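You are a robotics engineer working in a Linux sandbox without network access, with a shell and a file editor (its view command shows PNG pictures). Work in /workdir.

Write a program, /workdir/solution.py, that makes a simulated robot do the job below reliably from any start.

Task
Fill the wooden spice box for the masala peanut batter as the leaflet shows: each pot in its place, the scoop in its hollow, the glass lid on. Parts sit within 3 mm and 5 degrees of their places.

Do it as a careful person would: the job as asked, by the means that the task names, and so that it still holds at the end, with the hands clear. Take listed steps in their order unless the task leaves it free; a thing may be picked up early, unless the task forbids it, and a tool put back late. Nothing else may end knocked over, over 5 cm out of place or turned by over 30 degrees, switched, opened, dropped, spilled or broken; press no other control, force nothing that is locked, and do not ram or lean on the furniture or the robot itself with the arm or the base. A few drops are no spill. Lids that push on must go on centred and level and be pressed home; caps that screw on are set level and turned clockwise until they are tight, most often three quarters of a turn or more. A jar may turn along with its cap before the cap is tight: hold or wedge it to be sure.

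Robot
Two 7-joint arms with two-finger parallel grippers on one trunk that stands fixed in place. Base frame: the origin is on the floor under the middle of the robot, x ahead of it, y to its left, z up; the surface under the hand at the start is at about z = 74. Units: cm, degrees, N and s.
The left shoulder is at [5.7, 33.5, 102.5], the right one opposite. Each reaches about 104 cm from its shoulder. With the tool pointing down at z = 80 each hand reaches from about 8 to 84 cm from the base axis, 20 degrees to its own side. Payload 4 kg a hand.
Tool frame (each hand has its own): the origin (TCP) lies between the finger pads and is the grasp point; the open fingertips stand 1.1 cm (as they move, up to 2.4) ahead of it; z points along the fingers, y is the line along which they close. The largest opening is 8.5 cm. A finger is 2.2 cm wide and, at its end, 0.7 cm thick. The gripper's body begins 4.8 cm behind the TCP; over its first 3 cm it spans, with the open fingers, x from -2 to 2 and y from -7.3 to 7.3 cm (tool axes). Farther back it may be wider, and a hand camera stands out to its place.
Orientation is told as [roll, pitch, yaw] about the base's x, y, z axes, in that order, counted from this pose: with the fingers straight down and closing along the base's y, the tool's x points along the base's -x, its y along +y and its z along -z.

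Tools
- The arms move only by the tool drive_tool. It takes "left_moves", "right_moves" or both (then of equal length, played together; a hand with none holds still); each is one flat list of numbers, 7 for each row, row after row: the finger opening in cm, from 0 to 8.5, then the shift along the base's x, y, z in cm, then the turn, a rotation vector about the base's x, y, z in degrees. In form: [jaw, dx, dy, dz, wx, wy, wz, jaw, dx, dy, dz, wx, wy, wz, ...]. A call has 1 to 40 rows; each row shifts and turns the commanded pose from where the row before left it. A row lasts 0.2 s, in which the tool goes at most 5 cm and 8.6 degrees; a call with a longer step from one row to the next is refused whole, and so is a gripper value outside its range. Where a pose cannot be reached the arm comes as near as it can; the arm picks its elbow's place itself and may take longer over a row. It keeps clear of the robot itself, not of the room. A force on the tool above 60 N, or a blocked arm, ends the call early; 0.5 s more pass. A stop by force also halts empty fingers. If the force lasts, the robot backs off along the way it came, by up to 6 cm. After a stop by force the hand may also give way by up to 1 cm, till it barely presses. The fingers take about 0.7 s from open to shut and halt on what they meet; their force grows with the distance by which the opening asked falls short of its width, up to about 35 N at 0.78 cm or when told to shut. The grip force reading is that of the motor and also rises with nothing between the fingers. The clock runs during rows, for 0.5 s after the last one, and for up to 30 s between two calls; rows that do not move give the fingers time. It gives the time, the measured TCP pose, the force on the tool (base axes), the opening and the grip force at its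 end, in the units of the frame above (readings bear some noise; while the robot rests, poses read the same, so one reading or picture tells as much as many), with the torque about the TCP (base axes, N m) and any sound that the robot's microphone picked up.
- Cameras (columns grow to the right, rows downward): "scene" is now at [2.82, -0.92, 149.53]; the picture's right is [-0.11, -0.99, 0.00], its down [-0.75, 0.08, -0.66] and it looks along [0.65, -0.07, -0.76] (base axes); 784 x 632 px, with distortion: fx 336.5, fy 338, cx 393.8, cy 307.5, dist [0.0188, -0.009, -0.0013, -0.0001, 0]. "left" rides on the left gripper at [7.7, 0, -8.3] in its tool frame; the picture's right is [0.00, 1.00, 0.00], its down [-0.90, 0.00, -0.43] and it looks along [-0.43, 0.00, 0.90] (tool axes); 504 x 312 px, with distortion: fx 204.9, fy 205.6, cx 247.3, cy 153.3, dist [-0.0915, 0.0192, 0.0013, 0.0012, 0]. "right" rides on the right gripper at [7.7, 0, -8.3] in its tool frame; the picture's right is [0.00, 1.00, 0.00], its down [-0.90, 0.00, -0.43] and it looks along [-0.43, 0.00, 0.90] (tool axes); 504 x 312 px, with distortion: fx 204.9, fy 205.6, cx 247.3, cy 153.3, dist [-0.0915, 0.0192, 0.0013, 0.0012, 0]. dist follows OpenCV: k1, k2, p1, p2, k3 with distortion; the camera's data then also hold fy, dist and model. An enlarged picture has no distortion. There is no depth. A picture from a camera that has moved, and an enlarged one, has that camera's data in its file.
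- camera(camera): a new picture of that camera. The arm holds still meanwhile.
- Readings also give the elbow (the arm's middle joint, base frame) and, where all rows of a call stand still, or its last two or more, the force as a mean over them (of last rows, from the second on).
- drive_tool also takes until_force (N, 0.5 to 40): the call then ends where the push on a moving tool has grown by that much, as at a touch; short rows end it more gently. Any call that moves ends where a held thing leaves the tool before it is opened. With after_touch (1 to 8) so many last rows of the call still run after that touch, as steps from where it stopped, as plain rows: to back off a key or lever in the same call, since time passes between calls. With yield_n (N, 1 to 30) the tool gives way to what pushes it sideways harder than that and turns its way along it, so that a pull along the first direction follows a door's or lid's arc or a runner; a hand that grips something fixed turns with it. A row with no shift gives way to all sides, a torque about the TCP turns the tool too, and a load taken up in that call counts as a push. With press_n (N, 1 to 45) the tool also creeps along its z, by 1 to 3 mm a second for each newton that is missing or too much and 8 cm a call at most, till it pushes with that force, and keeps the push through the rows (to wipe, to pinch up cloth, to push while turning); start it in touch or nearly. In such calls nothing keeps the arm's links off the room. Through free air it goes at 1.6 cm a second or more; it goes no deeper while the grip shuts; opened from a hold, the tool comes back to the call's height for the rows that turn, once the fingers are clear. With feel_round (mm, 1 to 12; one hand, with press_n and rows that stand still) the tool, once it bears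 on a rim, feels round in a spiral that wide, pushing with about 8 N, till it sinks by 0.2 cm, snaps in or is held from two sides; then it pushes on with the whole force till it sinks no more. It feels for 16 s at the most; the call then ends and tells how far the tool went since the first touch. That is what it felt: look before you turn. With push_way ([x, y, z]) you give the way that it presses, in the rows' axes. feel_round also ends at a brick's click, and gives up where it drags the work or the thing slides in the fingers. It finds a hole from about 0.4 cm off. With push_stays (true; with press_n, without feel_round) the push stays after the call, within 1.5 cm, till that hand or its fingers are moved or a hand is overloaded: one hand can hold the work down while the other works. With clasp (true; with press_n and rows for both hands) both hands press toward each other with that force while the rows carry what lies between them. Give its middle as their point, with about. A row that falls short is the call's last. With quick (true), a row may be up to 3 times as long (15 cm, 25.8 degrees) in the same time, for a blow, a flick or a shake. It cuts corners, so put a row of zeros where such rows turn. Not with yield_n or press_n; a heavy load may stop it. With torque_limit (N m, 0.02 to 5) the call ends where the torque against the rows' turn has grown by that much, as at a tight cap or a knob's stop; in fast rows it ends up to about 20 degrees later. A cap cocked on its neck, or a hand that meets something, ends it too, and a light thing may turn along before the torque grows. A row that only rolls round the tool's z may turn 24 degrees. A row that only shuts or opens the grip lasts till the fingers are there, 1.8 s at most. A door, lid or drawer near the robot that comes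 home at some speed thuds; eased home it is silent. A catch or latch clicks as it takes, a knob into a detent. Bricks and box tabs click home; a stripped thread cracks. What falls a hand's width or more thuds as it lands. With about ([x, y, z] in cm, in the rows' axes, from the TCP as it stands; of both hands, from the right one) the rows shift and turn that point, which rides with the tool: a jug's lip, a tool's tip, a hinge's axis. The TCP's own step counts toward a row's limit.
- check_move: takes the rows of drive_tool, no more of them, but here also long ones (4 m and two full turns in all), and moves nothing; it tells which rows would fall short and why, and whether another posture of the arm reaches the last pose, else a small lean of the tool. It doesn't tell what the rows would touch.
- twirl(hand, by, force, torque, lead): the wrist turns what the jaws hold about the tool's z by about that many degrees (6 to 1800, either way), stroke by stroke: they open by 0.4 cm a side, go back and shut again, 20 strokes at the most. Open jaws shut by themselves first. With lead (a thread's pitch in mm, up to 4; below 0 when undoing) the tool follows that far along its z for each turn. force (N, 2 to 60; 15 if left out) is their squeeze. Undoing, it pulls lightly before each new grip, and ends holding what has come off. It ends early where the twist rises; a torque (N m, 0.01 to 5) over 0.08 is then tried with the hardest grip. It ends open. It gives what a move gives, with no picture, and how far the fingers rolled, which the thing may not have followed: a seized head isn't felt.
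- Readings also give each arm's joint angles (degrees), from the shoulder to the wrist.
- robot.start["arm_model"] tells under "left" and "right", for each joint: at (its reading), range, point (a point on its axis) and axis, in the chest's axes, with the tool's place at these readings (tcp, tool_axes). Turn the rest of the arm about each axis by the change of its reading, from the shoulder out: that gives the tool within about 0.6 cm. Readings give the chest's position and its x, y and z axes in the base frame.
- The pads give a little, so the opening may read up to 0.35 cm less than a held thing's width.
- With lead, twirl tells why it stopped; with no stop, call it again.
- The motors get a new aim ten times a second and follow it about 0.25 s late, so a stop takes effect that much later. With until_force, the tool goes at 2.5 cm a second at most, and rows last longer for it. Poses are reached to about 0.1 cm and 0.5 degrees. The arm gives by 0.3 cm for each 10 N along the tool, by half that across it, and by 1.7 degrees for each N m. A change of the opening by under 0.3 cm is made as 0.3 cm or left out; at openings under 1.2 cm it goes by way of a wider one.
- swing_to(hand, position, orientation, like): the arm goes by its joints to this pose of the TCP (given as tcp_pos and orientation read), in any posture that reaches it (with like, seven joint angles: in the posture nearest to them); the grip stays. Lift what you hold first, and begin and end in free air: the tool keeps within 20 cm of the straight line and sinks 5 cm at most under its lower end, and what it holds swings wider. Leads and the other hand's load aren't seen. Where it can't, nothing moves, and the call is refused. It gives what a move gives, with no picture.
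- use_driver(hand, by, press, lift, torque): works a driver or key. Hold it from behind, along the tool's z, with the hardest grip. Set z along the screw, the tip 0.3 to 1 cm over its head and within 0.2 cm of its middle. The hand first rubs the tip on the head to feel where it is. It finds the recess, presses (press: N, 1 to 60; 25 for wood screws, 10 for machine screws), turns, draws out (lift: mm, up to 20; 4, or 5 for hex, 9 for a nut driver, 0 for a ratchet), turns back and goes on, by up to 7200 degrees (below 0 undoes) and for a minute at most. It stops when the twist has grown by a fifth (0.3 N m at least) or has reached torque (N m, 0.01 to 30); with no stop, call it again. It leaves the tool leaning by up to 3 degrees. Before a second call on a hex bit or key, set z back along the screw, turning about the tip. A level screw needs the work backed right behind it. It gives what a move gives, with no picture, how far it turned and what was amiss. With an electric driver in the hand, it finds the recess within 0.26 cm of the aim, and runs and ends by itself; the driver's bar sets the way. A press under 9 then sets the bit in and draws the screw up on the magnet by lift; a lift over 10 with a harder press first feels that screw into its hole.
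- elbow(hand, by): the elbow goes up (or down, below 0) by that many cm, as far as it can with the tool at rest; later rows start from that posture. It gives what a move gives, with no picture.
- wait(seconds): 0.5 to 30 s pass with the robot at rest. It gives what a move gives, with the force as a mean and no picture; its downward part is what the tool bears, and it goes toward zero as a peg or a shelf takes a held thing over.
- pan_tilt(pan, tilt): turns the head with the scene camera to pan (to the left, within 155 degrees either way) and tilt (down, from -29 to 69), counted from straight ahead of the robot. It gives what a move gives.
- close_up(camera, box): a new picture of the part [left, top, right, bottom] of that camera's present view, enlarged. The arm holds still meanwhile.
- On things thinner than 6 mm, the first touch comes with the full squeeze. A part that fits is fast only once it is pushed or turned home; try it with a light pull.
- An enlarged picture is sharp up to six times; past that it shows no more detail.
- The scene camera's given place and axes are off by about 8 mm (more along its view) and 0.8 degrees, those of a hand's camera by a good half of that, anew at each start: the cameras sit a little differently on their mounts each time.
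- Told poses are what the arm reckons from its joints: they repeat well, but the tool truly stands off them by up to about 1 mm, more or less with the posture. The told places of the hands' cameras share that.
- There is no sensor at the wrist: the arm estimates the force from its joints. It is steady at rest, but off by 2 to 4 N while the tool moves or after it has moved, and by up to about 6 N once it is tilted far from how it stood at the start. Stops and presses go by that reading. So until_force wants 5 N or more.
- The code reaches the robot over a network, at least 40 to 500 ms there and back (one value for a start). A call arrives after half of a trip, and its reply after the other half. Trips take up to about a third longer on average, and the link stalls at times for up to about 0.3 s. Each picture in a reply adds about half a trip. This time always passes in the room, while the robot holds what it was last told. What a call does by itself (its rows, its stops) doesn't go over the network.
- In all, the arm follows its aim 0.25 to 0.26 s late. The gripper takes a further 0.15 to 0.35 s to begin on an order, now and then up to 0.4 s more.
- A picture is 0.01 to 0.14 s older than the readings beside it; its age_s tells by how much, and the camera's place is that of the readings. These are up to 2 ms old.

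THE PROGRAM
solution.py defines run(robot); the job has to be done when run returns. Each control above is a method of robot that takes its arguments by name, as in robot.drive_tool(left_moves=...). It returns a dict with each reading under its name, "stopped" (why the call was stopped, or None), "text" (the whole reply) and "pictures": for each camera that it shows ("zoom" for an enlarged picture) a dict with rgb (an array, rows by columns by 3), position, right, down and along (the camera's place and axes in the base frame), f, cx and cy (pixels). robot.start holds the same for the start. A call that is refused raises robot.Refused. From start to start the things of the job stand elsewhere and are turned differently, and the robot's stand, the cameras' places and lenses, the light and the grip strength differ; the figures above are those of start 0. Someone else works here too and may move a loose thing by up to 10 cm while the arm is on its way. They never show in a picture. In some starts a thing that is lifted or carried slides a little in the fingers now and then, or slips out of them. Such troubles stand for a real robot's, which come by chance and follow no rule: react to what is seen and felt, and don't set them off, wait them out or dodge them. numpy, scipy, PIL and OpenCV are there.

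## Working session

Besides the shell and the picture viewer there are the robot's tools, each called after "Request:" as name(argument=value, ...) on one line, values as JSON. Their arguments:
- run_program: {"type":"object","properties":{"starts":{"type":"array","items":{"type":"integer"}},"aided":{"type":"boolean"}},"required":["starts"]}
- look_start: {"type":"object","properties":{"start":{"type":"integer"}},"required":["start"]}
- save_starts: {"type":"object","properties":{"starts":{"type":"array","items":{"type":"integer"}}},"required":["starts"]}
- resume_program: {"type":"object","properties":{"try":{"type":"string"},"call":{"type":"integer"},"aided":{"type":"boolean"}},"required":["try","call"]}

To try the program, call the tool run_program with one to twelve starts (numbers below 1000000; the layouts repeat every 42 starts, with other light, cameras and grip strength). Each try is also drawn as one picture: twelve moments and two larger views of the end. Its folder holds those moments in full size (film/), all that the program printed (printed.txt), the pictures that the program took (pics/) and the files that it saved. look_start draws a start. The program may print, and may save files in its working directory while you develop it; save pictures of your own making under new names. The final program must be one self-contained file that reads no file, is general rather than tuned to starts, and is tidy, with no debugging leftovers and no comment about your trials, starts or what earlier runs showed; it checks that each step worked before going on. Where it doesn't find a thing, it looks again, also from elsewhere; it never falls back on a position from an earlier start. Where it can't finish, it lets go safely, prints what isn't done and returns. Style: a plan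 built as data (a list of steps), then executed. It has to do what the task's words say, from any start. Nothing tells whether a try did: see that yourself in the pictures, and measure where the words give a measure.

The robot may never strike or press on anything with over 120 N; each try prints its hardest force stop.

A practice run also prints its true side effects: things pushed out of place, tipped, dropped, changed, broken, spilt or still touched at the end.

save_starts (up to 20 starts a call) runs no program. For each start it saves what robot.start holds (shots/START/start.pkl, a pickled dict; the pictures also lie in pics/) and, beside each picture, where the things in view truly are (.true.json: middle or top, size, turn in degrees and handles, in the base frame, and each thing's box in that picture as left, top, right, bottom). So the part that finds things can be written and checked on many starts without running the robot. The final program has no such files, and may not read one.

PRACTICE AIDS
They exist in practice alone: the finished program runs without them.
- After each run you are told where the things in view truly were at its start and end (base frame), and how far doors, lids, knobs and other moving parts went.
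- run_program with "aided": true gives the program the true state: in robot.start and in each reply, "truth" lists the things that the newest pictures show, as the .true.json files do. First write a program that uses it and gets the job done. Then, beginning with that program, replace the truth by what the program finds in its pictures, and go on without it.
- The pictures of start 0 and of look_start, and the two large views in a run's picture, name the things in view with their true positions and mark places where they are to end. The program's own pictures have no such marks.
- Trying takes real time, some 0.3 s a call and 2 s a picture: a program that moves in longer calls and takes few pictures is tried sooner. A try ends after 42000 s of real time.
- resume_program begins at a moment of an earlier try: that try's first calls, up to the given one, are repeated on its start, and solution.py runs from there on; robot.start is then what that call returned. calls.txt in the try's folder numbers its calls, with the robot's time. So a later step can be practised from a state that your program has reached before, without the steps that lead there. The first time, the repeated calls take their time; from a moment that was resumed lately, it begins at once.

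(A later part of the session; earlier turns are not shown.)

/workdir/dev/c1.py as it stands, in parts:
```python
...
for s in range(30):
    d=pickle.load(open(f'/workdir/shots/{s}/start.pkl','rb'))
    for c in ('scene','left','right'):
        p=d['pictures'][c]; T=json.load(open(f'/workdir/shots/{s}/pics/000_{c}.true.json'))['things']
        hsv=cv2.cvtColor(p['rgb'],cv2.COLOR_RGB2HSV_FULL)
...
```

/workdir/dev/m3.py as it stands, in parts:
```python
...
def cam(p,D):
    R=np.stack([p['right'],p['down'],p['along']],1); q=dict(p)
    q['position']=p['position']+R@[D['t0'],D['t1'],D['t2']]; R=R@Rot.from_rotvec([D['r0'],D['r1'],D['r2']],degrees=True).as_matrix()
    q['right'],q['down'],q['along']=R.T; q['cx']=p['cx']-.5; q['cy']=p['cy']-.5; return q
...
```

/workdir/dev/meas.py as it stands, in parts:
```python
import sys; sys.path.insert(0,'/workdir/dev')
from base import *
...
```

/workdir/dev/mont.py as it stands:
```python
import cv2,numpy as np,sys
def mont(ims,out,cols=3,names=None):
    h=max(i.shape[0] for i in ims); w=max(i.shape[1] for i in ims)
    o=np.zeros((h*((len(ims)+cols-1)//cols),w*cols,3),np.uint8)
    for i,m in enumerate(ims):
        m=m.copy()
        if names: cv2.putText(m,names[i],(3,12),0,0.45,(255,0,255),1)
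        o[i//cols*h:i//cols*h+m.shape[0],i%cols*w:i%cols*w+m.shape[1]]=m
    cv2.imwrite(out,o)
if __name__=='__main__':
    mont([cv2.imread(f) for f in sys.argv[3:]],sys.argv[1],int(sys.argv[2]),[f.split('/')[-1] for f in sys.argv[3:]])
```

View /workdir/pics/m2.png

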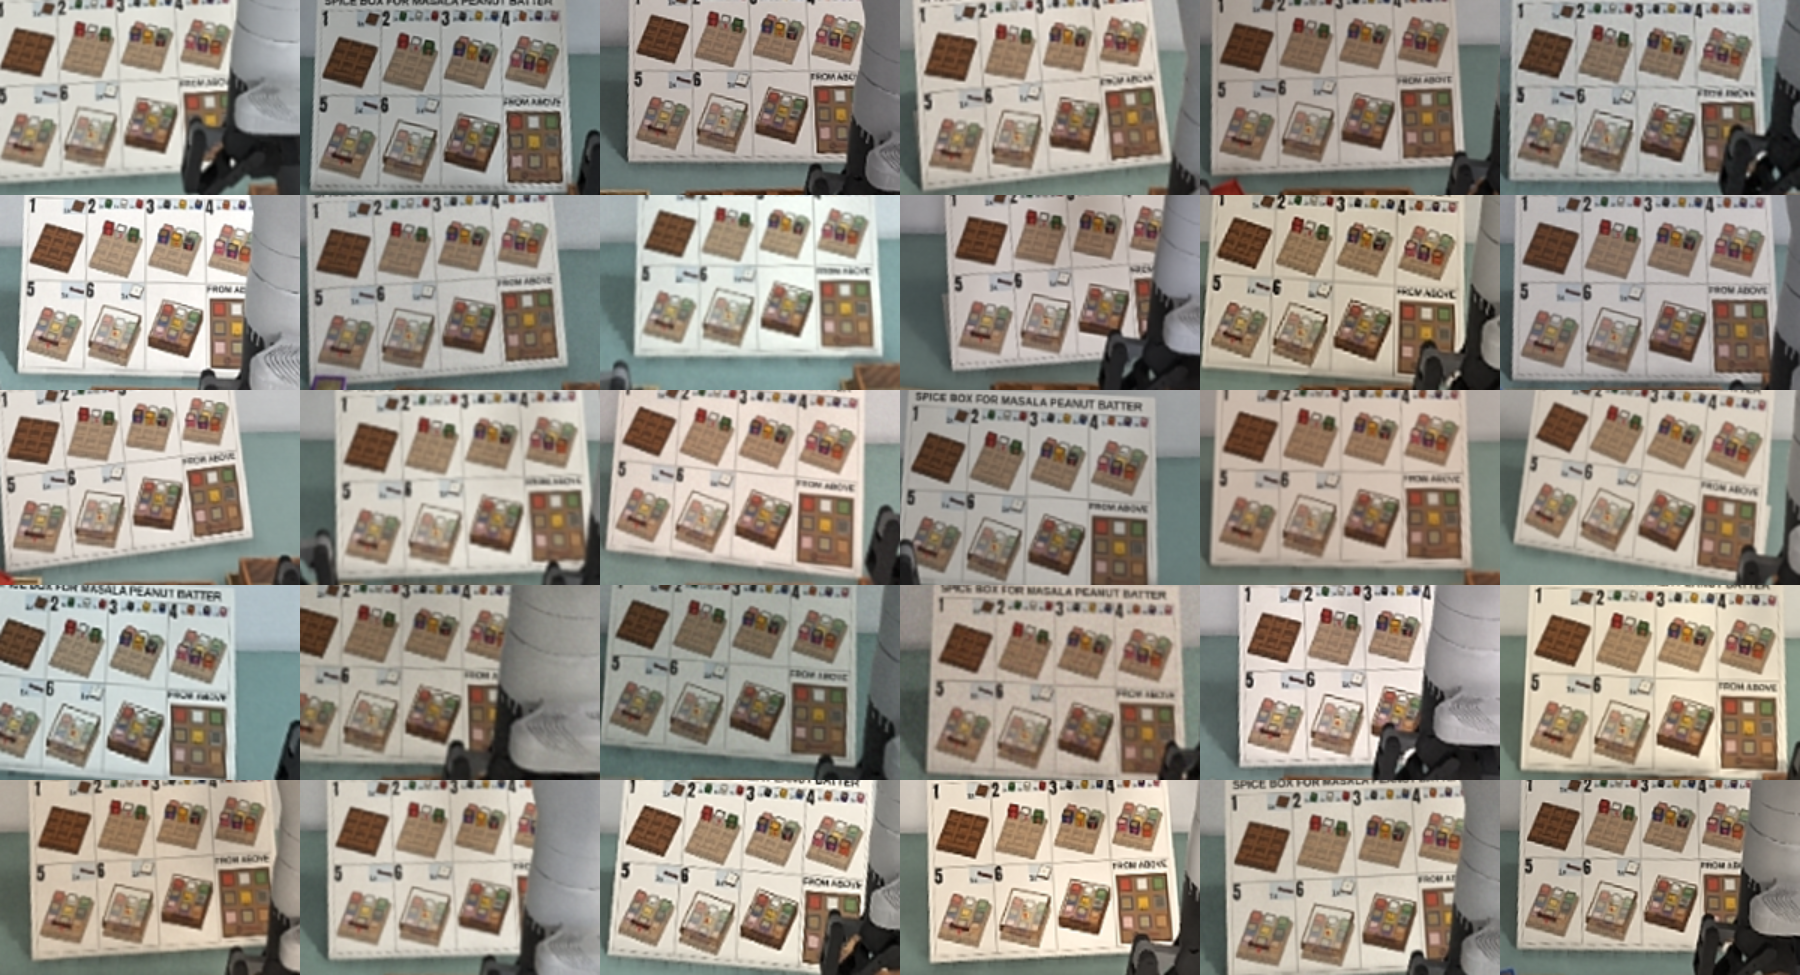

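```bash
mkdir -p /workdir/dev/src; cd /workdir/dev/src; cat > 10_head.py <<'EOF'
"""Fill the spice box as its leaflet shows: nine pots row by row, the scoop, the lid.

The scene camera finds the things roughly. The hand cameras, calibrated on the box, then
measure each part before it is taken, in the hand before it is set down, and in its place.
Units are cm, degrees and N; a pose is a 4 x 4 matrix in the robot's base frame.
"""
import itertools
from collections import namedtuple

import cv2
import numpy as np
from scipy.ndimage import gaussian_filter1d
from scipy.optimize import least_squares
from scipy.spatial.transform import Rotation

# ---------------------------------------------------------------- the plan

# stage is the leaflet's step; a cell is (row, column) with 1 = far or left, -1 = near or right.
Step = namedtuple("Step", "stage kind name cell")
PLAN = [
    Step(2, "pot", "red", (1, 1)),
    Step(2, "pot", "white", (1, 0)),
    Step(2, "pot", "green", (1, -1)),
    Step(3, "pot", "blue", (0, 1)),
    Step(3, "pot", "yellow", (0, 0)),
    Step(3, "pot", "black", (0, -1)),
    Step(4, "pot", "pink", (-1, 1)),
    Step(4, "pot", "purple", (-1, 0)),
    Step(4, "pot", "orange", (-1, -1)),
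    Step(5, "scoop", "scoop", None),
    Step(6, "lid", "lid", None),
]

# ---------------------------------------------------------------- the parts' sizes

# Every part's frame has its origin in the middle of its underside, with z up.
TABLE_Z = 74.0
TRAY_FLOOR = 0.8
# Box: x points from the scoop's hollow to the far row.
BOX_HALF, BOX_TOP = (12.3, 10.5), 3.2
BLOCK_HALF, LEDGE = (11.6, 9.8), 2.0
CELL_MIDDLE, CELL_PITCH, CELL_HALF, CELL_FLOOR = 1.8, 6.8, 2.5, 0.6
HOLLOW_MIDDLE, HOLLOW_HALF, HOLLOW_FLOOR = -9.6, (1.43, 5.63), 2.2
POT_HALF, POT_HEIGHT, POT_ROUND, POT_MOUTH = 2.4, 5.0, 0.2, 1.85
# Scoop: x points from the bowl to the handle's end.
SCOOP_HALF, BOWL_AT, BOWL_RADIUS, BOWL_HEIGHT, HANDLE_HEIGHT = 5.2, -4.0, 1.2, 1.6, 1.0
# Lid: x runs along its long side, as on the box.
LID_RIM, LID_WALL, KNOB_TOP, KNOB_RADIUS = 4.3, 0.55, 6.5, 1.2

EOF
cat > 20_geom.py <<'EOF'
# ---------------------------------------------------------------- geometry

Block = namedtuple("Block", "pose half")
CORNERS = np.array(list(itertools.product((-1.0, 1.0), repeat=3)))
FINGERS_DOWN = np.diag([1.0, -1.0, -1.0])


def frame(origin=(0, 0, 0), axes=np.eye(3)):
    pose = np.eye(4)
    pose[:3, :3], pose[:3, 3] = axes, origin
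    return pose


def upright(x=0.0, y=0.0, z=0.0, yaw=0.0):
    return frame((x, y, z), Rotation.from_euler("z", yaw, degrees=True).as_matrix())


def nudge(six):
    """The small motion that a shift and a rotation vector describe."""
    return frame(six[:3], Rotation.from_rotvec(six[3:], degrees=True).as_matrix())


def apply(pose, points):
    return np.asarray(points, float) @ pose[:3, :3].T + pose[:3, 3]


def inverse(pose):
    return np.linalg.inv(pose)


def raised(pose, by):
    return upright(z=by) @ pose


def yaw_of(pose):
    return np.degrees(np.arctan2(pose[1, 0], pose[0, 0]))


def lean_of(pose):
    return np.degrees(np.arccos(np.clip(pose[2, 2], -1, 1)))


def wrap(angle, period=360.0):
    return (angle + period / 2) % period - period / 2


def unit(vectors):
    return vectors / (np.linalg.norm(vectors, axis=-1, keepdims=True) + 1e-12)


def apart(one, other):
    """The level distance between two poses."""
    return np.hypot(*(one[:2, 3] - other[:2, 3]))


def tool_axes(heading, tilt, roll=0.0):
    """Fingers down and leaning by tilt toward heading, with the camera on that side."""
    return Rotation.from_euler("ZYX", [heading, -tilt, roll], degrees=True).as_matrix() @ FINGERS_DOWN


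def tool_angles(pose):
    heading, pitch, roll = Rotation.from_matrix(pose[:3, :3] @ FINGERS_DOWN).as_euler("ZYX", degrees=True)
    return np.array([heading, -pitch, roll])


def block(pose, low, high):
    low, high = np.array(low, float), np.array(high, float)
    return Block(pose @ frame((low + high) / 2), np.abs(high - low) / 2)


def hidden(eye, points, blocks, margin=0.0):
    """Which points the blocks hide from the eye."""
    covered = np.zeros(len(points), bool)
    for pose, half in blocks:
        start = (eye - pose[:3, 3]) @ pose[:3, :3]
        way = (points - eye) @ pose[:3, :3]
        way = np.where(np.abs(way) < 1e-9, 1e-9, way)
        one, other = (-half - margin - start) / way, (half + margin - start) / way
        enter, leave = np.minimum(one, other).max(1), np.maximum(one, other).min(1)
        covered |= (enter < leave) & (enter < 1) & (leave > 0)
    return covered


def gap(points, blocks):
    """The least distance from the points to the blocks; below zero inside one."""
    least = 99.0
    for pose, half in blocks:
        out = np.abs((points - pose[:3, 3]) @ pose[:3, :3]) - half
        least = min(least, (np.linalg.norm(np.maximum(out, 0), axis=1) + np.minimum(out.max(1), 0)).min())
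    return least


def fingertip(jaw):
    """How far the fingertips stand ahead of the TCP: their linkage swings on an arc."""
    return np.sqrt(5.75 ** 2 - (jaw / 2 - 0.55) ** 2) - 3.3


def gripper_blocks(tool, jaw):
    tip, side = fingertip(jaw), jaw / 2
    blocks = [block(tool, (-4, -4.5, -16), (4, 4.5, -6.6))]
    for s in (-1, 1):
        blocks += [block(tool, (-1.1, s * side, tip - 3.75), (1.1, s * (side + 0.75), tip)),
                   block(tool, (-0.8, s * side, tip - 4.2), (0.8, s * (side + 1.4), tip - 1.5)),
                   block(tool, (-1.4, s * side, tip - 6), (1.4, s * (side + 3.05), tip - 4.1)),
                   block(tool, (-2, s * 0.5, -7.8), (2, s * max(side + 3.05, 6.5), tip - 5.9))]
    return blocks


def gripper_points(jaw):
    """Points on the gripper's outline, in the tool frame."""
    grid = np.array(list(itertools.product((-1, -0.5, 0, 0.5, 1), (-1, 0, 1), (-1, -0.5, 0, 0.5, 1))))
    return np.vstack([apply(pose, grid * half) for pose, half in gripper_blocks(np.eye(4), jaw)])


def part_blocks(name, pose):
    if name == "box":
        return [block(pose, (-BOX_HALF[0], -BOX_HALF[1], 0), (*BOX_HALF, BOX_TOP))]
    if name == "scoop":
        return [block(pose, (-SCOOP_HALF, -BOWL_RADIUS, 0), (BOWL_AT + BOWL_RADIUS, BOWL_RADIUS, BOWL_HEIGHT)),
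                block(pose, (BOWL_AT, -0.7, 0), (SCOOP_HALF, 0.7, HANDLE_HEIGHT))]
    if name == "lid":
        x, y = BOX_HALF
        return [block(pose, (-KNOB_RADIUS, -KNOB_RADIUS, LID_RIM), (KNOB_RADIUS, KNOB_RADIUS, KNOB_TOP))] + [
            wall for s in (-1, 1) for wall in (block(pose, (s * x, -y, 0), (s * (x - LID_WALL), y, LID_RIM)),
                                               block(pose, (-x, s * y, 0), (x, s * (y - LID_WALL), LID_RIM)))]
    return [block(pose, (-POT_HALF, -POT_HALF, 0), (POT_HALF, POT_HALF, POT_HEIGHT))]


def seat(step):
    """Where a step's part belongs, in the box's frame."""
    if step.kind == "pot":
        return upright(CELL_MIDDLE + step.cell[0] * CELL_PITCH, step.cell[1] * CELL_PITCH, CELL_FLOOR)
    if step.kind == "scoop":
        return upright(HOLLOW_MIDDLE, 0, HOLLOW_FLOOR, -90)
    return upright(z=LEDGE)


EOF
cat > 30_view.py <<'EOF'
# ---------------------------------------------------------------- pictures and edge fitting

class View:
    """A picture with its camera. mount corrects the told pose; cover is what blocks the sight."""

    def __init__(self, picture, mount=np.eye(4), cover=()):
        axes = np.stack([picture["right"], picture["down"], picture["along"]], 1)
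        self.told = frame(picture["position"], axes)
        self.pose = self.told @ mount
        self.focal = np.array([picture["f"], picture.get("fy", picture["f"])])
        self.centre = np.array([picture["cx"], picture["cy"]]) - 0.5
        self.dist = np.array(picture.get("dist", np.zeros(5)), float)
        self.rgb = picture["rgb"].astype(np.float32)
        self.size = np.array(self.rgb.shape[1::-1])
        self.cover = list(cover)

    @property
    def eye(self):
        return self.pose[:3, 3]

    def project(self, points, pose=None):
        pose = self.pose if pose is None else pose
        local = (np.asarray(points, float) - pose[:3, 3]) @ pose[:3, :3]
        depth = np.maximum(local[..., 2], 0.5)
        x, y = local[..., 0] / depth, local[..., 1] / depth
        k1, k2, p1, p2, _ = self.dist
        r2 = np.minimum(x * x + y * y, 4.0)
        radial = 1 + k1 * r2 + k2 * r2 * r2
        bent = np.stack([x * radial + 2 * p1 * x * y + p2 * (r2 + 2 * x * x),
                         y * radial + p1 * (r2 + 2 * y * y) + 2 * p2 * x * y], -1)
        return bent * self.focal + self.centre

    def scale(self, points):
        """Pixels per cm at the points."""
        return self.focal[0] / np.maximum((points - self.eye) @ self.pose[:3, 2], 0.5)

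    def inside(self, pixels, margin=1.0):
        return ((pixels >= margin) & (pixels <= self.size - 1 - margin)).all(-1)

    def sees(self, points, blocks=(), margin=0.1):
        return self.inside(self.project(points)) & ~hidden(self.eye, points, self.cover + list(blocks), margin)

    def sample(self, pixels, image=None):
        image = self.rgb if image is None else image
        flat = pixels.reshape(-1, pixels.shape[-2], 2).astype(np.float32)
        values = cv2.remap(image, flat, None, cv2.INTER_LINEAR, borderMode=cv2.BORDER_REPLICATE)
        return values.reshape(pixels.shape[:-1] + image.shape[2:])


# Short straight pieces of a part's outline, in its frame: their ends, a direction that leads
# out of the surface they bound, the radius by which the outline is rounded, and a sort.
Edges = namedtuple("Edges", "ends out radius sort")
Matches = namedtuple("Matches", "view points pixels normals scale tried")


def pieces(start, end, out, sort, radius=0.0, length=2.0, trim=0.25):
    start, end = np.array(start, float), np.array(end, float)
    span = np.linalg.norm(end - start)
    cuts = np.linspace(trim / span, 1 - trim / span, max(1, round(span / length)) + 1)
    return [((start + a * (end - start), start + b * (end - start)), out, radius, sort)
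            for a, b in zip(cuts, cuts[1:])]


def rectangle(middle, half, z, sort, inward=False, **options):
    found = []
    for sx, sy in ((1, 0), (0, 1), (-1, 0), (0, -1)):
        centre = np.array([middle[0] + sx * half[0], middle[1] + sy * half[1], z])
        along = np.array([-sy * half[0], sx * half[1], 0])
        found += pieces(centre - along, centre + along, np.array([sx, sy, 0]) * (-1 if inward else 1), sort, **options)
    return found


def edges_of(listed):
    return Edges(*(np.array(column) for column in zip(*listed)))


def match_edges(view, pose, model, reach, blocks=()):
    """Look across each visible piece of the model's outline for the edge in the picture."""
    edges = model.edges(apply(inverse(pose), view.eye))
    ends = apply(pose, edges.ends)
    middle = ends.mean(1)
    keep = view.sees(ends[:, 0], blocks) & view.sees(ends[:, 1], blocks) & view.sees(middle, blocks)
    if not keep.any():
        return Matches(view, *(np.zeros((0, n)) for n in (3, 2, 2)), np.zeros(0), 0)
    edges, ends, middle = Edges(*(column[keep] for column in edges)), ends[keep], middle[keep]
    pixels, centre, scale = view.project(ends), view.project(middle), view.scale(middle)
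    normal = unit(pixels[:, 1] - pixels[:, 0])[:, ::-1] * (1, -1)
    outward = view.project(middle + 0.1 * edges.out @ pose[:3, :3].T) - centre
    normal *= np.where((normal * outward).sum(1) < 0, -1, 1)[:, None]
    blur = max(0.8 / np.median(scale), reach / 10)
    step = blur / 3
    count = int(np.ceil(reach / step)) + 8
    offsets = np.arange(-count, count + 1) * step
    line = pixels[:, :1] + np.linspace(0, 1, 10)[:, None] * (pixels[:, 1:] - pixels[:, :1])
    across = ((offsets + edges.radius[:, None]) * scale[:, None])[..., None] * normal[:, None]
    colours = view.sample(line[:, :, None] + across[:, None]).mean(1)
    strength = model.strength(colours, edges.sort)
    peak = (strength[:, 1:-1] > strength[:, :-2]) & (strength[:, 1:-1] >= strength[:, 2:]) & (strength[:, 1:-1] > 1)
    near = np.exp(-0.5 * (offsets[1:-1] / reach) ** 2) * (np.abs(offsets[1:-1]) <= reach)
    merit = strength[:, 1:-1] * peak * near
    rows, best = np.arange(len(merit)), merit.argmax(1) + 1
    before, at, after = (strength[rows, best + k] for k in (-1, 0, 1))
    shift = offsets[best] + step * np.clip(0.5 * (after - before) / (2 * at - before - after + 1e-9), -0.5, 0.5)
    found = merit.max(1) > 0
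    return Matches(view, edges.ends.mean(1)[found], (centre + (shift * scale)[:, None] * normal)[found],
                   normal[found], scale[found], len(found))


def slope(profiles):
    """The change across an edge, along the second axis of the sampled profiles."""
    return gaussian_filter1d(profiles, 3, axis=1, order=1) * 7.5


def misfit(matches, pose, camera=None):
    seen = matches.view.project(apply(pose, matches.points), camera)
    return ((seen - matches.pixels) * matches.normals).sum(1) / matches.scale


Fit = namedtuple("Fit", "pose mount support count")
FLAT = (3, 3, 0.002, 0.002, 0.002, 20)


def fit(views, model, pose, freedom=FLAT, reaches=(0.5, 0.25, 0.12), blocks=(), mount_freedom=None):
    """Move the pose, and if it is free the camera on its mount, until the outline lies on the edges.

    freedom says how far each of the pose's three shifts and turns may be off. support is the
    share of the visible outline that has an edge within half a millimetre or a pixel.
    """
    spread = np.array(list(freedom) + list(mount_freedom or ()), float)
    cameras = [view.pose for view in views]
    x = np.zeros(len(spread))

    def unpack(x):
        return pose @ nudge(x[:6] * spread[:6]), nudge(x[6:] * spread[6:]) if mount_freedom else np.eye(4)

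    def errors(x):
        moved, mount = unpack(x)
        return np.concatenate([misfit(m, moved, camera @ mount) for m, camera in zip(matches, cameras)])

    def residuals(x):
        error = errors(x) / (reach / 3)
        return np.concatenate([np.sign(error) * np.sqrt(np.log1p(error ** 2)), x])

    for reach in reaches:
        matches = [match_edges(view, unpack(x)[0], model, reach, blocks) for view in views]
        x = least_squares(residuals, x, method="lm", max_nfev=200).x
        for view, camera in zip(views, cameras):
            view.pose = camera @ unpack(x)[1]
    close = np.abs(errors(x)) < np.maximum(0.05, 1 / np.concatenate([m.scale for m in matches]))
    return Fit(*unpack(x), close.sum() / max(1, sum(m.tried for m in matches)), int(close.sum()))


EOF
cat > 40_models.py <<'EOF'
# ---------------------------------------------------------------- the parts' outlines

def redness(colours):
    return (colours[..., 0] - colours[..., 1]) / (colours[..., 0] + colours[..., 1] + 10)


class BoxOutline:
    """The rims of the cells and the hollow, which are darker inside, and the box's outer edges."""

    def __init__(self):
        listed = rectangle((HOLLOW_MIDDLE, 0), HOLLOW_HALF, BOX_TOP, "rim", inward=True)
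        for row, column in itertools.product((-1, 0, 1), repeat=2):
            middle = (CELL_MIDDLE + row * CELL_PITCH, column * CELL_PITCH)
            listed += rectangle(middle, (CELL_HALF, CELL_HALF), BOX_TOP, "rim", inward=True, length=2.5)
        listed += rectangle((0, 0), BLOCK_HALF, BOX_TOP, "block", length=3.0)
        listed += rectangle((0, 0), BOX_HALF, LEDGE, "ledge", length=3.0)
        self.all = edges_of(listed)

    def edges(self, eye):
        middle = self.all.ends.mean(1)
        beyond = ((middle - eye) * self.all.out).sum(1) / (eye[2] - middle[:, 2])
        keep = ((self.all.sort == "rim") | (self.all.sort == "block") & (beyond > 0.75)
                | (self.all.sort == "ledge") & (beyond > 0) & (beyond < 0.45))
        return Edges(*(column[keep] for column in self.all))

    @staticmethod
    def strength(colours, sort):
        wood = redness(colours)
        rim = -slope(np.log(colours[..., 0] + 20)) / 0.05 * (wood.min(1) > 0.04)[:, None]
        outer = -slope(wood) / 0.03 * ((wood[:, 0] > 0.06) & (wood[:, -1] < 0.03))[:, None]
        return np.where((sort == "rim")[:, None], rim, outer)


class PotOutline:
    """The silhouette of a cube with rounded edges."""

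    def edges(self, eye):
        half = np.array([POT_HALF, POT_HALF, POT_HEIGHT / 2]) - POT_ROUND
        middle = np.array([0, 0, POT_HEIGHT / 2])
        listed = []
        for a, b in itertools.combinations(np.vstack([np.eye(3), -np.eye(3)]), 2):
            centre = middle + (a + b) * half
            facing = [(eye - centre) @ normal > POT_ROUND for normal in (a, b)]
            if a @ b == 0 and facing[0] != facing[1]:
                along = np.cross(a, b)
                sort = "foot" if (a + b)[2] < 0 else "side"
                listed += pieces(centre - along * half, centre + along * half, b if facing[0] else a, sort,
                                 radius=POT_ROUND, length=1.0, trim=0.15)
        return edges_of(listed)

    def strength(self, colours, sort):
        return np.linalg.norm(slope(np.log(colours + 20)), axis=2) / 0.08


BOX = BoxOutline()


EOF
cat > 60_arm.py <<'EOF'
# ---------------------------------------------------------------- the arms

CAMERA_AT, CAMERA_ALONG = np.array([7.7, 0, -8.3]), np.array([-0.43, 0, 0.903])


class Trouble(Exception):
    """A part of a step did not work."""


class Arm:
    """One arm. Every move starts from the pose that was last read, so errors do not add up."""

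    def __init__(self, robot, side):
        self.robot, self.side, self.reading = robot, side, robot.start
        self.sign = 1 if side == "left" else -1
        model = robot.start["arm_model"][side]
        chest = frame(robot.start["chest position"], np.array(robot.start["chest axes"]).T)
        shoulder, elbow, wrist = (np.array(model["point"][i]) for i in (1, 3, 5))
        self.shoulder = apply(chest, shoulder)
        self.links = [np.linalg.norm(v) for v in (elbow - shoulder, wrist - elbow, model["tcp"] - wrist)]
        self.rest = frame((42, 54 * self.sign, 104), tool_axes(25 * self.sign, 5))
        self.mount = np.eye(4)
        self.calibrated = False
        self.jaw = 8.5

    @property
    def pose(self):
        turn = Rotation.from_euler("xyz", self.reading[self.side + "_orientation"], degrees=True)
        return frame(self.reading[self.side + "_tcp_pos"], turn.as_matrix() @ np.diag([-1.0, 1.0, -1.0]))

    @property
    def width(self):
        return self.reading[self.side + "_gripper_width"]

    def strain(self, pose):
        """How awkward a pose is with the elbow up: 0 is easy, 1 or more is out of bounds."""
        upper, fore, hand = self.links
        span = pose[:3, 3] - hand * pose[:3, 2] - self.shoulder
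        length = np.linalg.norm(span)
        if not 30 < length < upper + fore - 0.5:
            return 9.0
        line, level = span / length, unit(np.cross((0, 0, 1), span))
        foot = (upper ** 2 - fore ** 2 + length ** 2) / (2 * length)
        forearm = unit(span - foot * line - np.sqrt(upper ** 2 - foot ** 2) * np.cross(line, level))
        hinge = unit(np.cross(forearm, pose[:3, 2]))
        bend, twist, spin = np.degrees(np.arccos(np.clip(
            [forearm @ pose[:3, 2], hinge @ level, -hinge @ pose[:3, 1]], -1, 1)))
        return max(0.0, 1 - (upper + fore - 1.5 - length) / 5, 1 - (bend - 14) / 20, 1 - (110 - bend) / 20,
                   1 - (115 - twist) / 45, 1 - (155 - spin) / 50)

    def state_of(self, pose):
        """Place and angles, with the heading counted so that the wrist never turns through its stop."""
        angles = tool_angles(pose)
        way = pose[:3, 3] - self.shoulder
        ahead = np.degrees(np.arctan2(way[1], way[0]))
        angles[0] = ahead + wrap(angles[0] - ahead)
        return np.concatenate([pose[:3, 3], angles])

    def path(self, poses, stride, turn, start=None, eased=True):
        """Poses a row apart that lead through the given ones."""
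        path, state = [], self.state_of(self.pose if start is None else start)
        for goal in map(self.state_of, poses):
            change = goal - state
            rows = max(np.linalg.norm(change[:3]) / stride, np.linalg.norm(change[3:]) / turn, 0.01)
            rates = np.ones(int(np.ceil(rows)))
            if eased and rows > 1:
                rates = np.concatenate([[0.4], rates, [0.4]])
            for share in np.cumsum(rates) / rates.sum():
                between = state + share * change
                path.append(frame(between[:3], tool_axes(*between[3:])))
            state = goal
        return path

    def rows(self, path):
        return [[self.jaw, *(b[:3, 3] - a[:3, 3]),
                 *Rotation.from_matrix(b[:3, :3] @ a[:3, :3].T).as_rotvec(degrees=True)]
                for a, b in zip([self.pose] + path, path)]

    def drive(self, rows, **options):
        """Play the rows; returns why they were stopped, or None."""
        for first in range(0, len(rows), 40):
            moves = [float(number) for row in rows[first:first + 40] for number in row]
            self.reading = self.robot.drive_tool(**{self.side + "_moves": moves}, **options)
            if self.reading["stopped"]:
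                return self.reading["stopped"]
        return None

    def still(self, count):
        return [[self.jaw, 0, 0, 0, 0, 0, 0]] * count

    def move(self, *poses, stride=4.0):
        """Go through free air."""
        stopped = self.drive(self.rows(self.path(poses, stride, 8.0)) + self.still(1))
        if stopped or np.linalg.norm(self.pose[:3, 3] - poses[-1][:3, 3]) > 0.8:
            raise Trouble(f"the {self.side} arm did not get where it was sent ({stopped})")

    def settle(self, pose):
        """Take out what the last move left over."""
        for _ in range(3):
            left = inverse(pose) @ self.pose
            if np.linalg.norm(left[:3, 3]) < 0.03 and Rotation.from_matrix(left[:3, :3]).magnitude() < 0.003:
                return
            self.move(pose)

    def feel(self, pose, force=8.0, stride=0.4):
        """Go on to the pose until something is touched; says whether it was."""
        rows = self.rows(self.path([pose], stride, 4.0, eased=False))
        return bool(self.drive(rows, until_force=force))

    def set_jaw(self, jaw):
        self.jaw = float(np.clip(jaw, 0, 8.5))
        self.drive(self.still(3))

    def can_follow(self, poses):
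        rows = self.rows(self.path(poses, 60.0, 45.0, eased=False))
        moves = [float(number) for row in rows for number in row]
        return "fall short" not in self.robot.check_move(**{self.side + "_moves": moves})["text"]

    def go_to_rest(self):
        """Swing out of the scene camera's sight, into a posture with the elbow up."""
        pose = self.pose
        if pose[2, 3] < 96:
            self.move(frame(np.minimum(pose[:3, 3], (66, 99, 0)) + (0, 0, 96), pose[:3, :3]))
        turn = Rotation.from_matrix(self.rest[:3, :3] @ np.diag([-1.0, 1.0, -1.0]))
        self.reading = self.robot.swing_to(hand=self.side, position=self.rest[:3, 3].tolist(),
                                           orientation=turn.as_euler("xyz", degrees=True).tolist(),
                                           like=[-30, 10, 0, 100, 0, 65, 0])

    def aimed(self, target, distance, heading, tilt):
        """The tool's pose at which the hand camera looks at the target from that far."""
        axes = tool_axes(heading, tilt)
        return frame(target - axes @ (CAMERA_AT + distance * CAMERA_ALONG), axes)

    def look(self, around=None):
        """A picture from the hand camera, enlarged on the given points if there are any."""
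        if around is None:
            reply = self.robot.camera(camera=self.side)
            picture = reply["pictures"][self.side]
        else:
            whole = View(self.robot.start["pictures"][self.side])
            in_tool = inverse(Arm(self.robot, self.side).pose) @ whole.told
            pixels = whole.project(around, self.pose @ in_tool @ self.mount)
            picture = enlarged(self.robot, self.side, pixels, whole.size)
        return View(picture, self.mount, gripper_blocks(self.pose, self.width))


def enlarged(robot, camera, pixels, size):
    """A close-up that holds the given pixels."""
    low, high = pixels.min(0), pixels.max(0)
    half = size / 2 * np.clip(((high - low) / size).max(), 0.2, 1.0)
    middle = np.clip((low + high) / 2, half, size - half)
    box = np.concatenate([middle - half, middle + half]).round().astype(int).tolist()
    return robot.close_up(camera=camera, box=box)["pictures"]["zoom"]


EOF
cd /workdir/dev; cat > lib.py <<'EOF'
import glob,sys,pickle,json,cv2,numpy as np
sys.path.insert(0,'/workdir/dev')
from mont import mont
for f in sorted(glob.glob('/workdir/dev/src/[1-8]*.py')): exec(compile(open(f).read(),f,'exec'))
def truth_pose(t):
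    n=t['name']; yaw=t['yaw']+(90 if ('box' in n or 'lid' in n) else 0)
    return upright(t['centre'][0],t['centre'][1],t['foot_top_z'][0],yaw)
def short(n):
    return n.split()[0] if n.endswith('pot') else (n.replace(' ','_') if 'tray' in n else n.split()[-1])
def start_of(s):
    d=pickle.load(open(f'/workdir/shots/{s}/start.pkl','rb')); T={}
    for c in ('scene','left','right'):
        for t in json.load(open(f'/workdir/shots/{s}/pics/000_{c}.true.json'))['things']: T[short(t['name'])]=truth_pose(t)
    return d,T
def draw_blocks(img,view,blocks,col=(0,255,0),k=1):
    for pose,half in blocks:
        P=apply(pose,CORNERS*half)
        for i,j in itertools.combinations(range(8),2):
            if np.abs(CORNERS[i]-CORNERS[j]).sum()==2:
                uv=(view.project(np.linspace(P[i],P[j],6))+.5)*k-.5
                cv2.polylines(img,[(uv*16).round().astype(np.int32)],False,col,1,cv2.LINE_AA,4)
EOF
cat > t1.py <<'EOF'
from lib import *
import time
def load(n,run='005_start0'):
    return pickle.load(open(f'/workdir/runs/{run}/{n}.pkl','rb'))
def pic(n): return list(load(n)['pictures'].values())[0]
for names in (['b0','b2','b3','b4'],['b0','b3'],['b0z0','b4z0','b2'],['b1','b4','b5']):
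    V=[View(pic(n)) for n in names]; t=time.time()
    f=fit(V,BOX,upright(72.3,-8.9,74,0),freedom=(3,3,.05,.002,.002,20),reaches=(.9,.6,.4,.25,.12),mount_freedom=(.4,.4,.4,.4,.4,.4))
    print(f.pose[:3,3].round(3),round(yaw_of(f.pose),2),f.mount[:3,3].round(3),Rotation.from_matrix(f.mount[:3,:3]).as_rotvec(degrees=True).round(2),f.support,f.count,time.time()-t)
ims=[]
for n,w in(('p0',8.5),('p1',4.85),('p2',0)):
    v=View(pic(n)); tool=frame([70.82,40.51,87.64],Rotation.from_euler('xyz',[-0.1,14.6,-179.8],degrees=True).as_matrix()@np.diag([-1,1,-1.]))
    im=v.rgb.astype(np.uint8)[...,::-1].copy(); draw_blocks(im,v,gripper_blocks(tool,w)); ims.append(im)
mont(ims,'/workdir/pics/m2.png',3)
EOF
python3 t1.py
```

```text
[72.198 -8.818 74.042] 0.76 [ 0.176 -0.247 -0.59 ] [-0.11  0.1  -0.52] 0.9451073985680191 396 0.1509718894958496
[72.156 -8.786 73.991] 0.35 [ 0.102 -0.219 -0.522] [-0.14  0.14 -0.13] 0.9541284403669725 208 0.09001493453979492
[72.228 -8.831 74.017] 0.36 [ 0.177 -0.284 -0.56 ] [-0.15  0.13 -0.12] 0.9483870967741935 294 0.11560368537902832
[72.253 -8.83  73.983] 0.11 [ 0.037 -0.321 -0.537] [-0.19  0.43  0.09] 0.9694915254237289 286 0.12208437919616699
```

View /workdir/pics/m2.png

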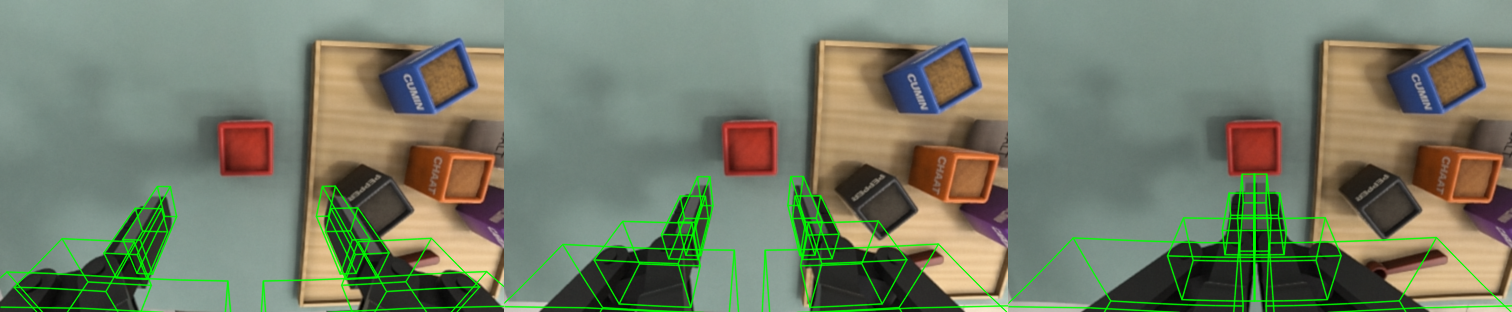

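```bash
cd /workdir/dev/src; python3 - <<'EOF'
s=open('20_geom.py').read()
s=s.replace("""                   block(tool, (-1.4, s * side, tip - 6), (1.4, s * (side + 3.05), tip - 4.1)),
                   block(tool, (-2, s * 0.5, -7.8), (2, s * max(side + 3.05, 6.5), tip - 5.9))]""","""                   block(tool, (-1.6, s * side, -6), (1.6, s * (side + 3.05), tip - 4.1)),
                   block(tool, (-2, 0, -7.8), (2, s * max(side + 3.05, 6.5), -6))]""")
open('20_geom.py','w').write(s)
EOF
cat > 70_grasp.py <<'EOF'
# ---------------------------------------------------------------- choosing a grasp

# width: what the fingers close on; jaws: openings to come in with, the best first;
# turns: the turns about z that leave the part as it was; lift: how high it is carried.
Kind = namedtuple("Kind", "width jaws turns lift")
KINDS = {
    "pot": Kind(2 * POT_HALF, (7.2, 6.6, 6.1, 5.6), (0, 90, 180, 270), 7.4),
    "scoop": Kind(1.2, (3.4, 2.8, 2.2), (0,), 8.0),
    "lid": Kind(2 * KNOB_RADIUS, (5.5, 4.0), (0, 180), 7.4),
}
HOVER = 7.0
STAND_OFF = 6.0
Grasp = namedtuple("Grasp", "cost arm hold jaw turn")


def holds(kind):
    """The tool poses, in the part's frame, at which it can be held."""
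    headings, tilts, lowest, middle = {
        "pot": (range(0, 360, 90), range(0, 51, 5), POT_HEIGHT - 2.05, (0, 0, POT_HEIGHT - 0.8)),
        "scoop": ((0, 180), range(0, 36, 5), 0.2, (-0.4, 0, 0.7)),
        "lid": (range(0, 360, 15), range(5, 36, 5), LID_RIM + 0.3, (0, 0, KNOB_TOP - 0.6)),
    }[kind]
    for heading, tilt in itertools.product(headings, tilts):
        axes = tool_axes(heading, tilt)
        tip_height = lowest + 1.1 * abs(axes[2, 0])
        to_tip = (tip_height - middle[2]) / axes[2, 2]
        yield frame(middle + (to_tip - fingertip(KINDS[kind].width)) * axes[:, 2], axes)


def carried(kind, part):
    """The part's pose at the height at which it passes over everything else."""
    return raised(part, TABLE_Z + KINDS[kind].lift - part[2, 3])


def stood_off(tool):
    """A pose back from the given one, from which the camera sees past the held part."""
    return frame(tool[:3, 3] - STAND_OFF * unit(tool[:3, 0] * (1, 1, 0)), tool[:3, :3])


def route(kind, hold, part, goal):
    """The tool's poses from over the part to its goal."""
    over_goal = carried(kind, goal) @ hold
    return [raised(part @ hold, HOVER), part @ hold, carried(kind, part) @ hold,
            stood_off(over_goal), over_goal, goal @ hold]


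def best_jaw(kind, tool, others):
    """The opening that leaves the most room on both sides of the fingers, and that room."""
    others = [b for b in others if np.linalg.norm(b.pose[:3, 3] - tool[:3, 3]) < 16 + b.half.max()]
    choices = []
    for jaw in KINDS[kind].jaws:
        room = min(gap(apply(tool, gripper_points(jaw)), others), (jaw - KINDS[kind].width) / 2)
        choices.append((round(room, 1), jaw))
    return max(choices)


def grasps(arms, kind, part, goal, others):
    """The ways in which one arm can take the part to the goal, the easiest first."""
    found = []
    for hold in holds(kind):
        room = None
        for arm in arms:
            taking = max(arm.strain(part @ hold), arm.strain(raised(part @ hold, HOVER)))
            for turn in KINDS[kind].turns if taking < 1 else ():
                poses = route(kind, hold, part, goal @ upright(yaw=turn))
                putting = max(arm.strain(pose) for pose in poses[3:])
                if putting >= 1:
                    continue
                between = max(arm.strain(pose) for pose in arm.path(poses[3:4], 12, 35, poses[2], eased=False))
                room, jaw = best_jaw(kind, part @ hold, others) if room is None else (room, jaw)
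                if between < 1.3 and room >= 0.15:
                    swing = abs(arm.state_of(poses[3])[3] - arm.state_of(poses[2])[3])
                    cost = (taking ** 2 + putting ** 2 + 0.5 * between ** 2 + 2.5 * max(0, 0.9 - room) ** 2
                            + ((tool_angles(hold)[1] - 18) / 40) ** 2 + swing / 900)
                    found.append(Grasp(cost, arm, hold, jaw, turn))
    return sorted(found, key=lambda grasp: grasp.cost)


EOF
cd ..; cat > t2.py <<'EOF'
from lib import *
import time
class R: pass
for s in range(30):
    d,T=start_of(s); r=R(); r.start=d
    arms=[Arm(r,'left'),Arm(r,'right')]; out=[]; t=time.time()
    for st in PLAN:
        others=[b for n,p in T.items() if n!=st.name and 'tray' not in n for b in part_blocks(n,p)]
        goal=T['box']@seat(st)
        g=grasps(arms,st.kind,T[st.name],goal,others)
        out.append(f"{st.name[:3]}:"+(f"{g[0].arm.side[0]}{tool_angles(g[0].hold)[1]:.0f}/{g[0].cost:.1f}"+('' if g[0].jaw==KINDS[st.kind].jaws[0] else f'j{g[0].jaw}') if g else 'NONE'))
        T[st.name]=goal
    print(s,round(T['box'][1,3]),' '.join(out),round(time.time()-t))
EOF
python3 t2.py
```

```text
0 -9 red:l35/0.5 whi:r30/1.2j6.6 gre:r20/0.1 blu:l25/0.1 yel:r15/0.0 bla:l40/0.6j6.6 pin:l20/0.0 pur:r20/0.1 ora:l30/0.3 sco:l20/0.0 lid:r20/0.1 1
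1 -5 red:r40/0.4 whi:l30/1.5j6.1 gre:r25/0.3 blu:l20/0.1 yel:r20/0.1 bla:r20/0.1 pin:r10/0.1 pur:l20/0.0 ora:l25/0.2 sco:l10/0.3 lid:r20/0.1 1
2 -18 red:r25/0.0 whi:r20/0.2j6.6 gre:r20/0.0 blu:r25/0.2 yel:r10/0.0 bla:NONE pin:r15/0.0j6.6 pur:l35/0.3 ora:r30/0.4 sco:r20/0.0 lid:r20/0.1 1
3 -14 red:r25/0.1 whi:r30/0.7 gre:r20/0.1j6.6 blu:l25/0.1 yel:r10/0.0 bla:l40/2.1 pin:l20/0.1 pur:r15/0.0 ora:l40/0.6 sco:r20/0.0 lid:r20/0.1 1
4 -6 red:l35/0.2 whi:r35/0.5 gre:r25/0.2 blu:l25/0.1 yel:r20/0.0 bla:r15/0.0 pin:r10/0.1 pur:l20/0.0 ora:l25/0.3 sco:l15/0.2 lid:r20/0.1 1
5 -17 red:r25/0.0 whi:r25/0.1 gre:r20/0.2 blu:l35/0.3j6.6 yel:r20/0.0 bla:NONE pin:r15/0.1 pur:r30/0.2 ora:r30/0.4 sco:r15/0.0 lid:r20/0.1 1
6 -6 red:l30/0.4 whi:l40/0.4 gre:r20/0.2 blu:l20/0.0 yel:r15/0.1 bla:r20/0.0 pin:r15/0.1 pur:r20/0.0 ora:l20/0.2 sco:NONE lid:r20/0.1 1
7 -8 red:r35/0.5 whi:r25/0.2 gre:r20/0.8j6.1 blu:l25/0.1 yel:r20/0.1 bla:l35/0.7j6.1 pin:r20/0.0 pur:l25/0.0 ora:l25/0.4 sco:r15/0.0 lid:r20/0.1 1
8 -7 red:l30/0.1 whi:l35/0.3 gre:r20/0.1 blu:l20/0.1 yel:r15/0.0 bla:l35/0.2 pin:r10/0.0 pur:l20/0.1 ora:l20/0.1 sco:r5/0.4j2.8 lid:r20/0.1 1
9 -18 red:r25/0.2 whi:r20/0.0 gre:r15/0.2 blu:l30/0.2 yel:r10/0.1 bla:r20/0.1 pin:r20/0.1 pur:r10/0.1 ora:r35/0.3 sco:r20/0.0 lid:r20/0.1 1
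10 -10 red:l35/0.8 whi:r30/0.2 gre:r20/0.2 blu:l25/0.1 yel:r20/0.1j6.6 bla:r20/0.1 pin:r10/0.1 pur:l25/0.1 ora:l35/0.5 sco:r20/0.0 lid:r20/0.1 1
11 -18 red:l45/0.7j6.6 whi:r25/0.0 gre:r20/0.2 blu:l30/0.5 yel:r15/0.1 bla:r20/0.1 pin:r15/0.0 pur:r15/0.0 ora:r30/0.4 sco:r15/0.1 lid:r20/0.1 1
12 -10 red:l30/0.3 whi:l40/0.7 gre:r20/0.1 blu:l20/0.1 yel:r10/0.1 bla:l40/0.8 pin:r10/0.0 pur:r15/0.0 ora:l35/0.3 sco:r15/0.5 lid:r20/0.1 1
13 -12 red:l40/0.4 whi:r25/0.1 gre:r20/0.2 blu:l25/0.2 yel:r15/0.1 bla:r15/0.1 pin:r10/0.1 pur:r15/0.0 ora:l30/0.6 sco:r10/0.5 lid:r20/0.1 1
14 -17 red:l45/1.2 whi:r30/0.4 gre:r20/0.1 blu:l35/0.3 yel:r10/0.1 bla:NONE pin:r10/0.1 pur:r20/0.0 ora:r25/0.3 sco:r15/0.0 lid:r20/0.1 1
15 -12 red:r25/0.1 whi:l45/0.7 gre:r20/0.0 blu:l25/0.1 yel:r10/0.1 bla:l45/1.2 pin:l20/0.1 pur:r15/0.0j6.6 ora:l40/0.5 sco:r20/0.0 lid:r20/0.1 1
16 -8 red:r30/0.2 whi:l35/1.0 gre:r20/0.2 blu:l20/0.0 yel:r15/0.1 bla:r45/0.9 pin:r15/0.1 pur:l20/0.0 ora:l25/0.1 sco:l15/0.1 lid:r20/0.1 1
17 4 red:l20/0.1 whi:l25/0.3 gre:r25/0.3 blu:l20/0.1 yel:l15/0.1 bla:l20/0.1 pin:l30/0.1 pur:l20/0.0 ora:l15/0.0 sco:r15/0.0 lid:r20/0.1 1
18 -19 red:r25/0.1 whi:r20/0.0 gre:r20/0.1 blu:l35/0.4 yel:r10/0.0 bla:r15/0.0 pin:r15/0.1 pur:r15/0.0 ora:r25/0.3 sco:l30/0.2 lid:r20/0.1 1
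19 -20 red:l45/1.5 whi:r20/0.0 gre:r20/0.1 blu:l35/0.9 yel:r10/0.0 bla:NONE pin:r15/0.1 pur:r15/0.1 ora:r25/0.2 sco:r10/0.3 lid:r20/0.1 1
20 -13 red:r30/0.1 whi:l50/1.1 gre:r20/0.0 blu:l30/0.2 yel:r10/0.1 bla:r45/1.0j6.6 pin:l20/0.0 pur:r20/0.1 ora:l45/0.7 sco:r20/0.0 lid:r20/0.1 1
21 -16 red:r25/0.2 whi:NONE gre:r20/0.2 blu:l35/0.2 yel:r10/0.1 bla:NONE pin:r10/0.1 pur:r30/0.2 ora:r30/0.4 sco:r20/0.0 lid:r20/0.1 1
22 -16 red:r25/0.1 whi:r30/0.6 gre:r20/0.1 blu:l35/0.2 yel:r10/0.0 bla:r35/0.6 pin:r20/0.0 pur:r20/0.0 ora:r30/0.4 sco:r20/0.0 lid:r20/0.1 1
23 -6 red:r35/0.2 whi:r30/0.2 gre:r25/0.3j6.1 blu:l25/0.1 yel:r20/0.1 bla:r25/0.3 pin:r10/0.1 pur:l20/0.0 ora:l25/0.3 sco:l15/0.1 lid:r20/0.1 1
24 -8 red:l30/0.3 whi:r30/0.1 gre:r20/0.2 blu:l25/0.1 yel:r15/0.1 bla:l40/0.5 pin:r15/0.0 pur:l20/0.0 ora:l25/0.3 sco:NONE lid:r20/0.1 1
25 -18 red:r30/0.7 whi:r20/0.0 gre:r20/0.1 blu:l30/0.5 yel:r15/0.0 bla:r30/0.5 pin:r10/0.1 pur:r15/0.1 ora:r30/0.3 sco:l25/0.4 lid:r20/0.1 1
26 2 red:l25/0.1 whi:l30/0.2 gre:r30/0.4 blu:l15/0.1 yel:r25/0.2 bla:l25/0.4 pin:l30/0.1 pur:l15/0.1 ora:l15/0.0 sco:l-0/0.9 lid:r20/0.1 1
27 -12 red:r25/0.2j6.6 whi:r25/0.0 gre:r20/0.0 blu:l25/0.2 yel:r10/0.1 bla:l45/0.7 pin:r10/0.1 pur:l25/0.1 ora:l40/0.5 sco:l20/0.0 lid:r20/0.1 1
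28 -9 red:r30/0.2 whi:r30/0.3 gre:r25/0.2 blu:l25/0.1 yel:r15/0.1 bla:l45/1.0 pin:r15/0.1 pur:l25/0.1 ora:l40/0.5 sco:r20/0.0 lid:r20/0.1 1
29 -12 red:r30/0.2 whi:r25/0.0 gre:r20/0.2 blu:l25/0.1 yel:r10/0.1 bla:l45/0.8 pin:r10/0.1 pur:r20/0.0 ora:l40/0.5 sco:l20/0.0 lid:r20/0.1 1
```

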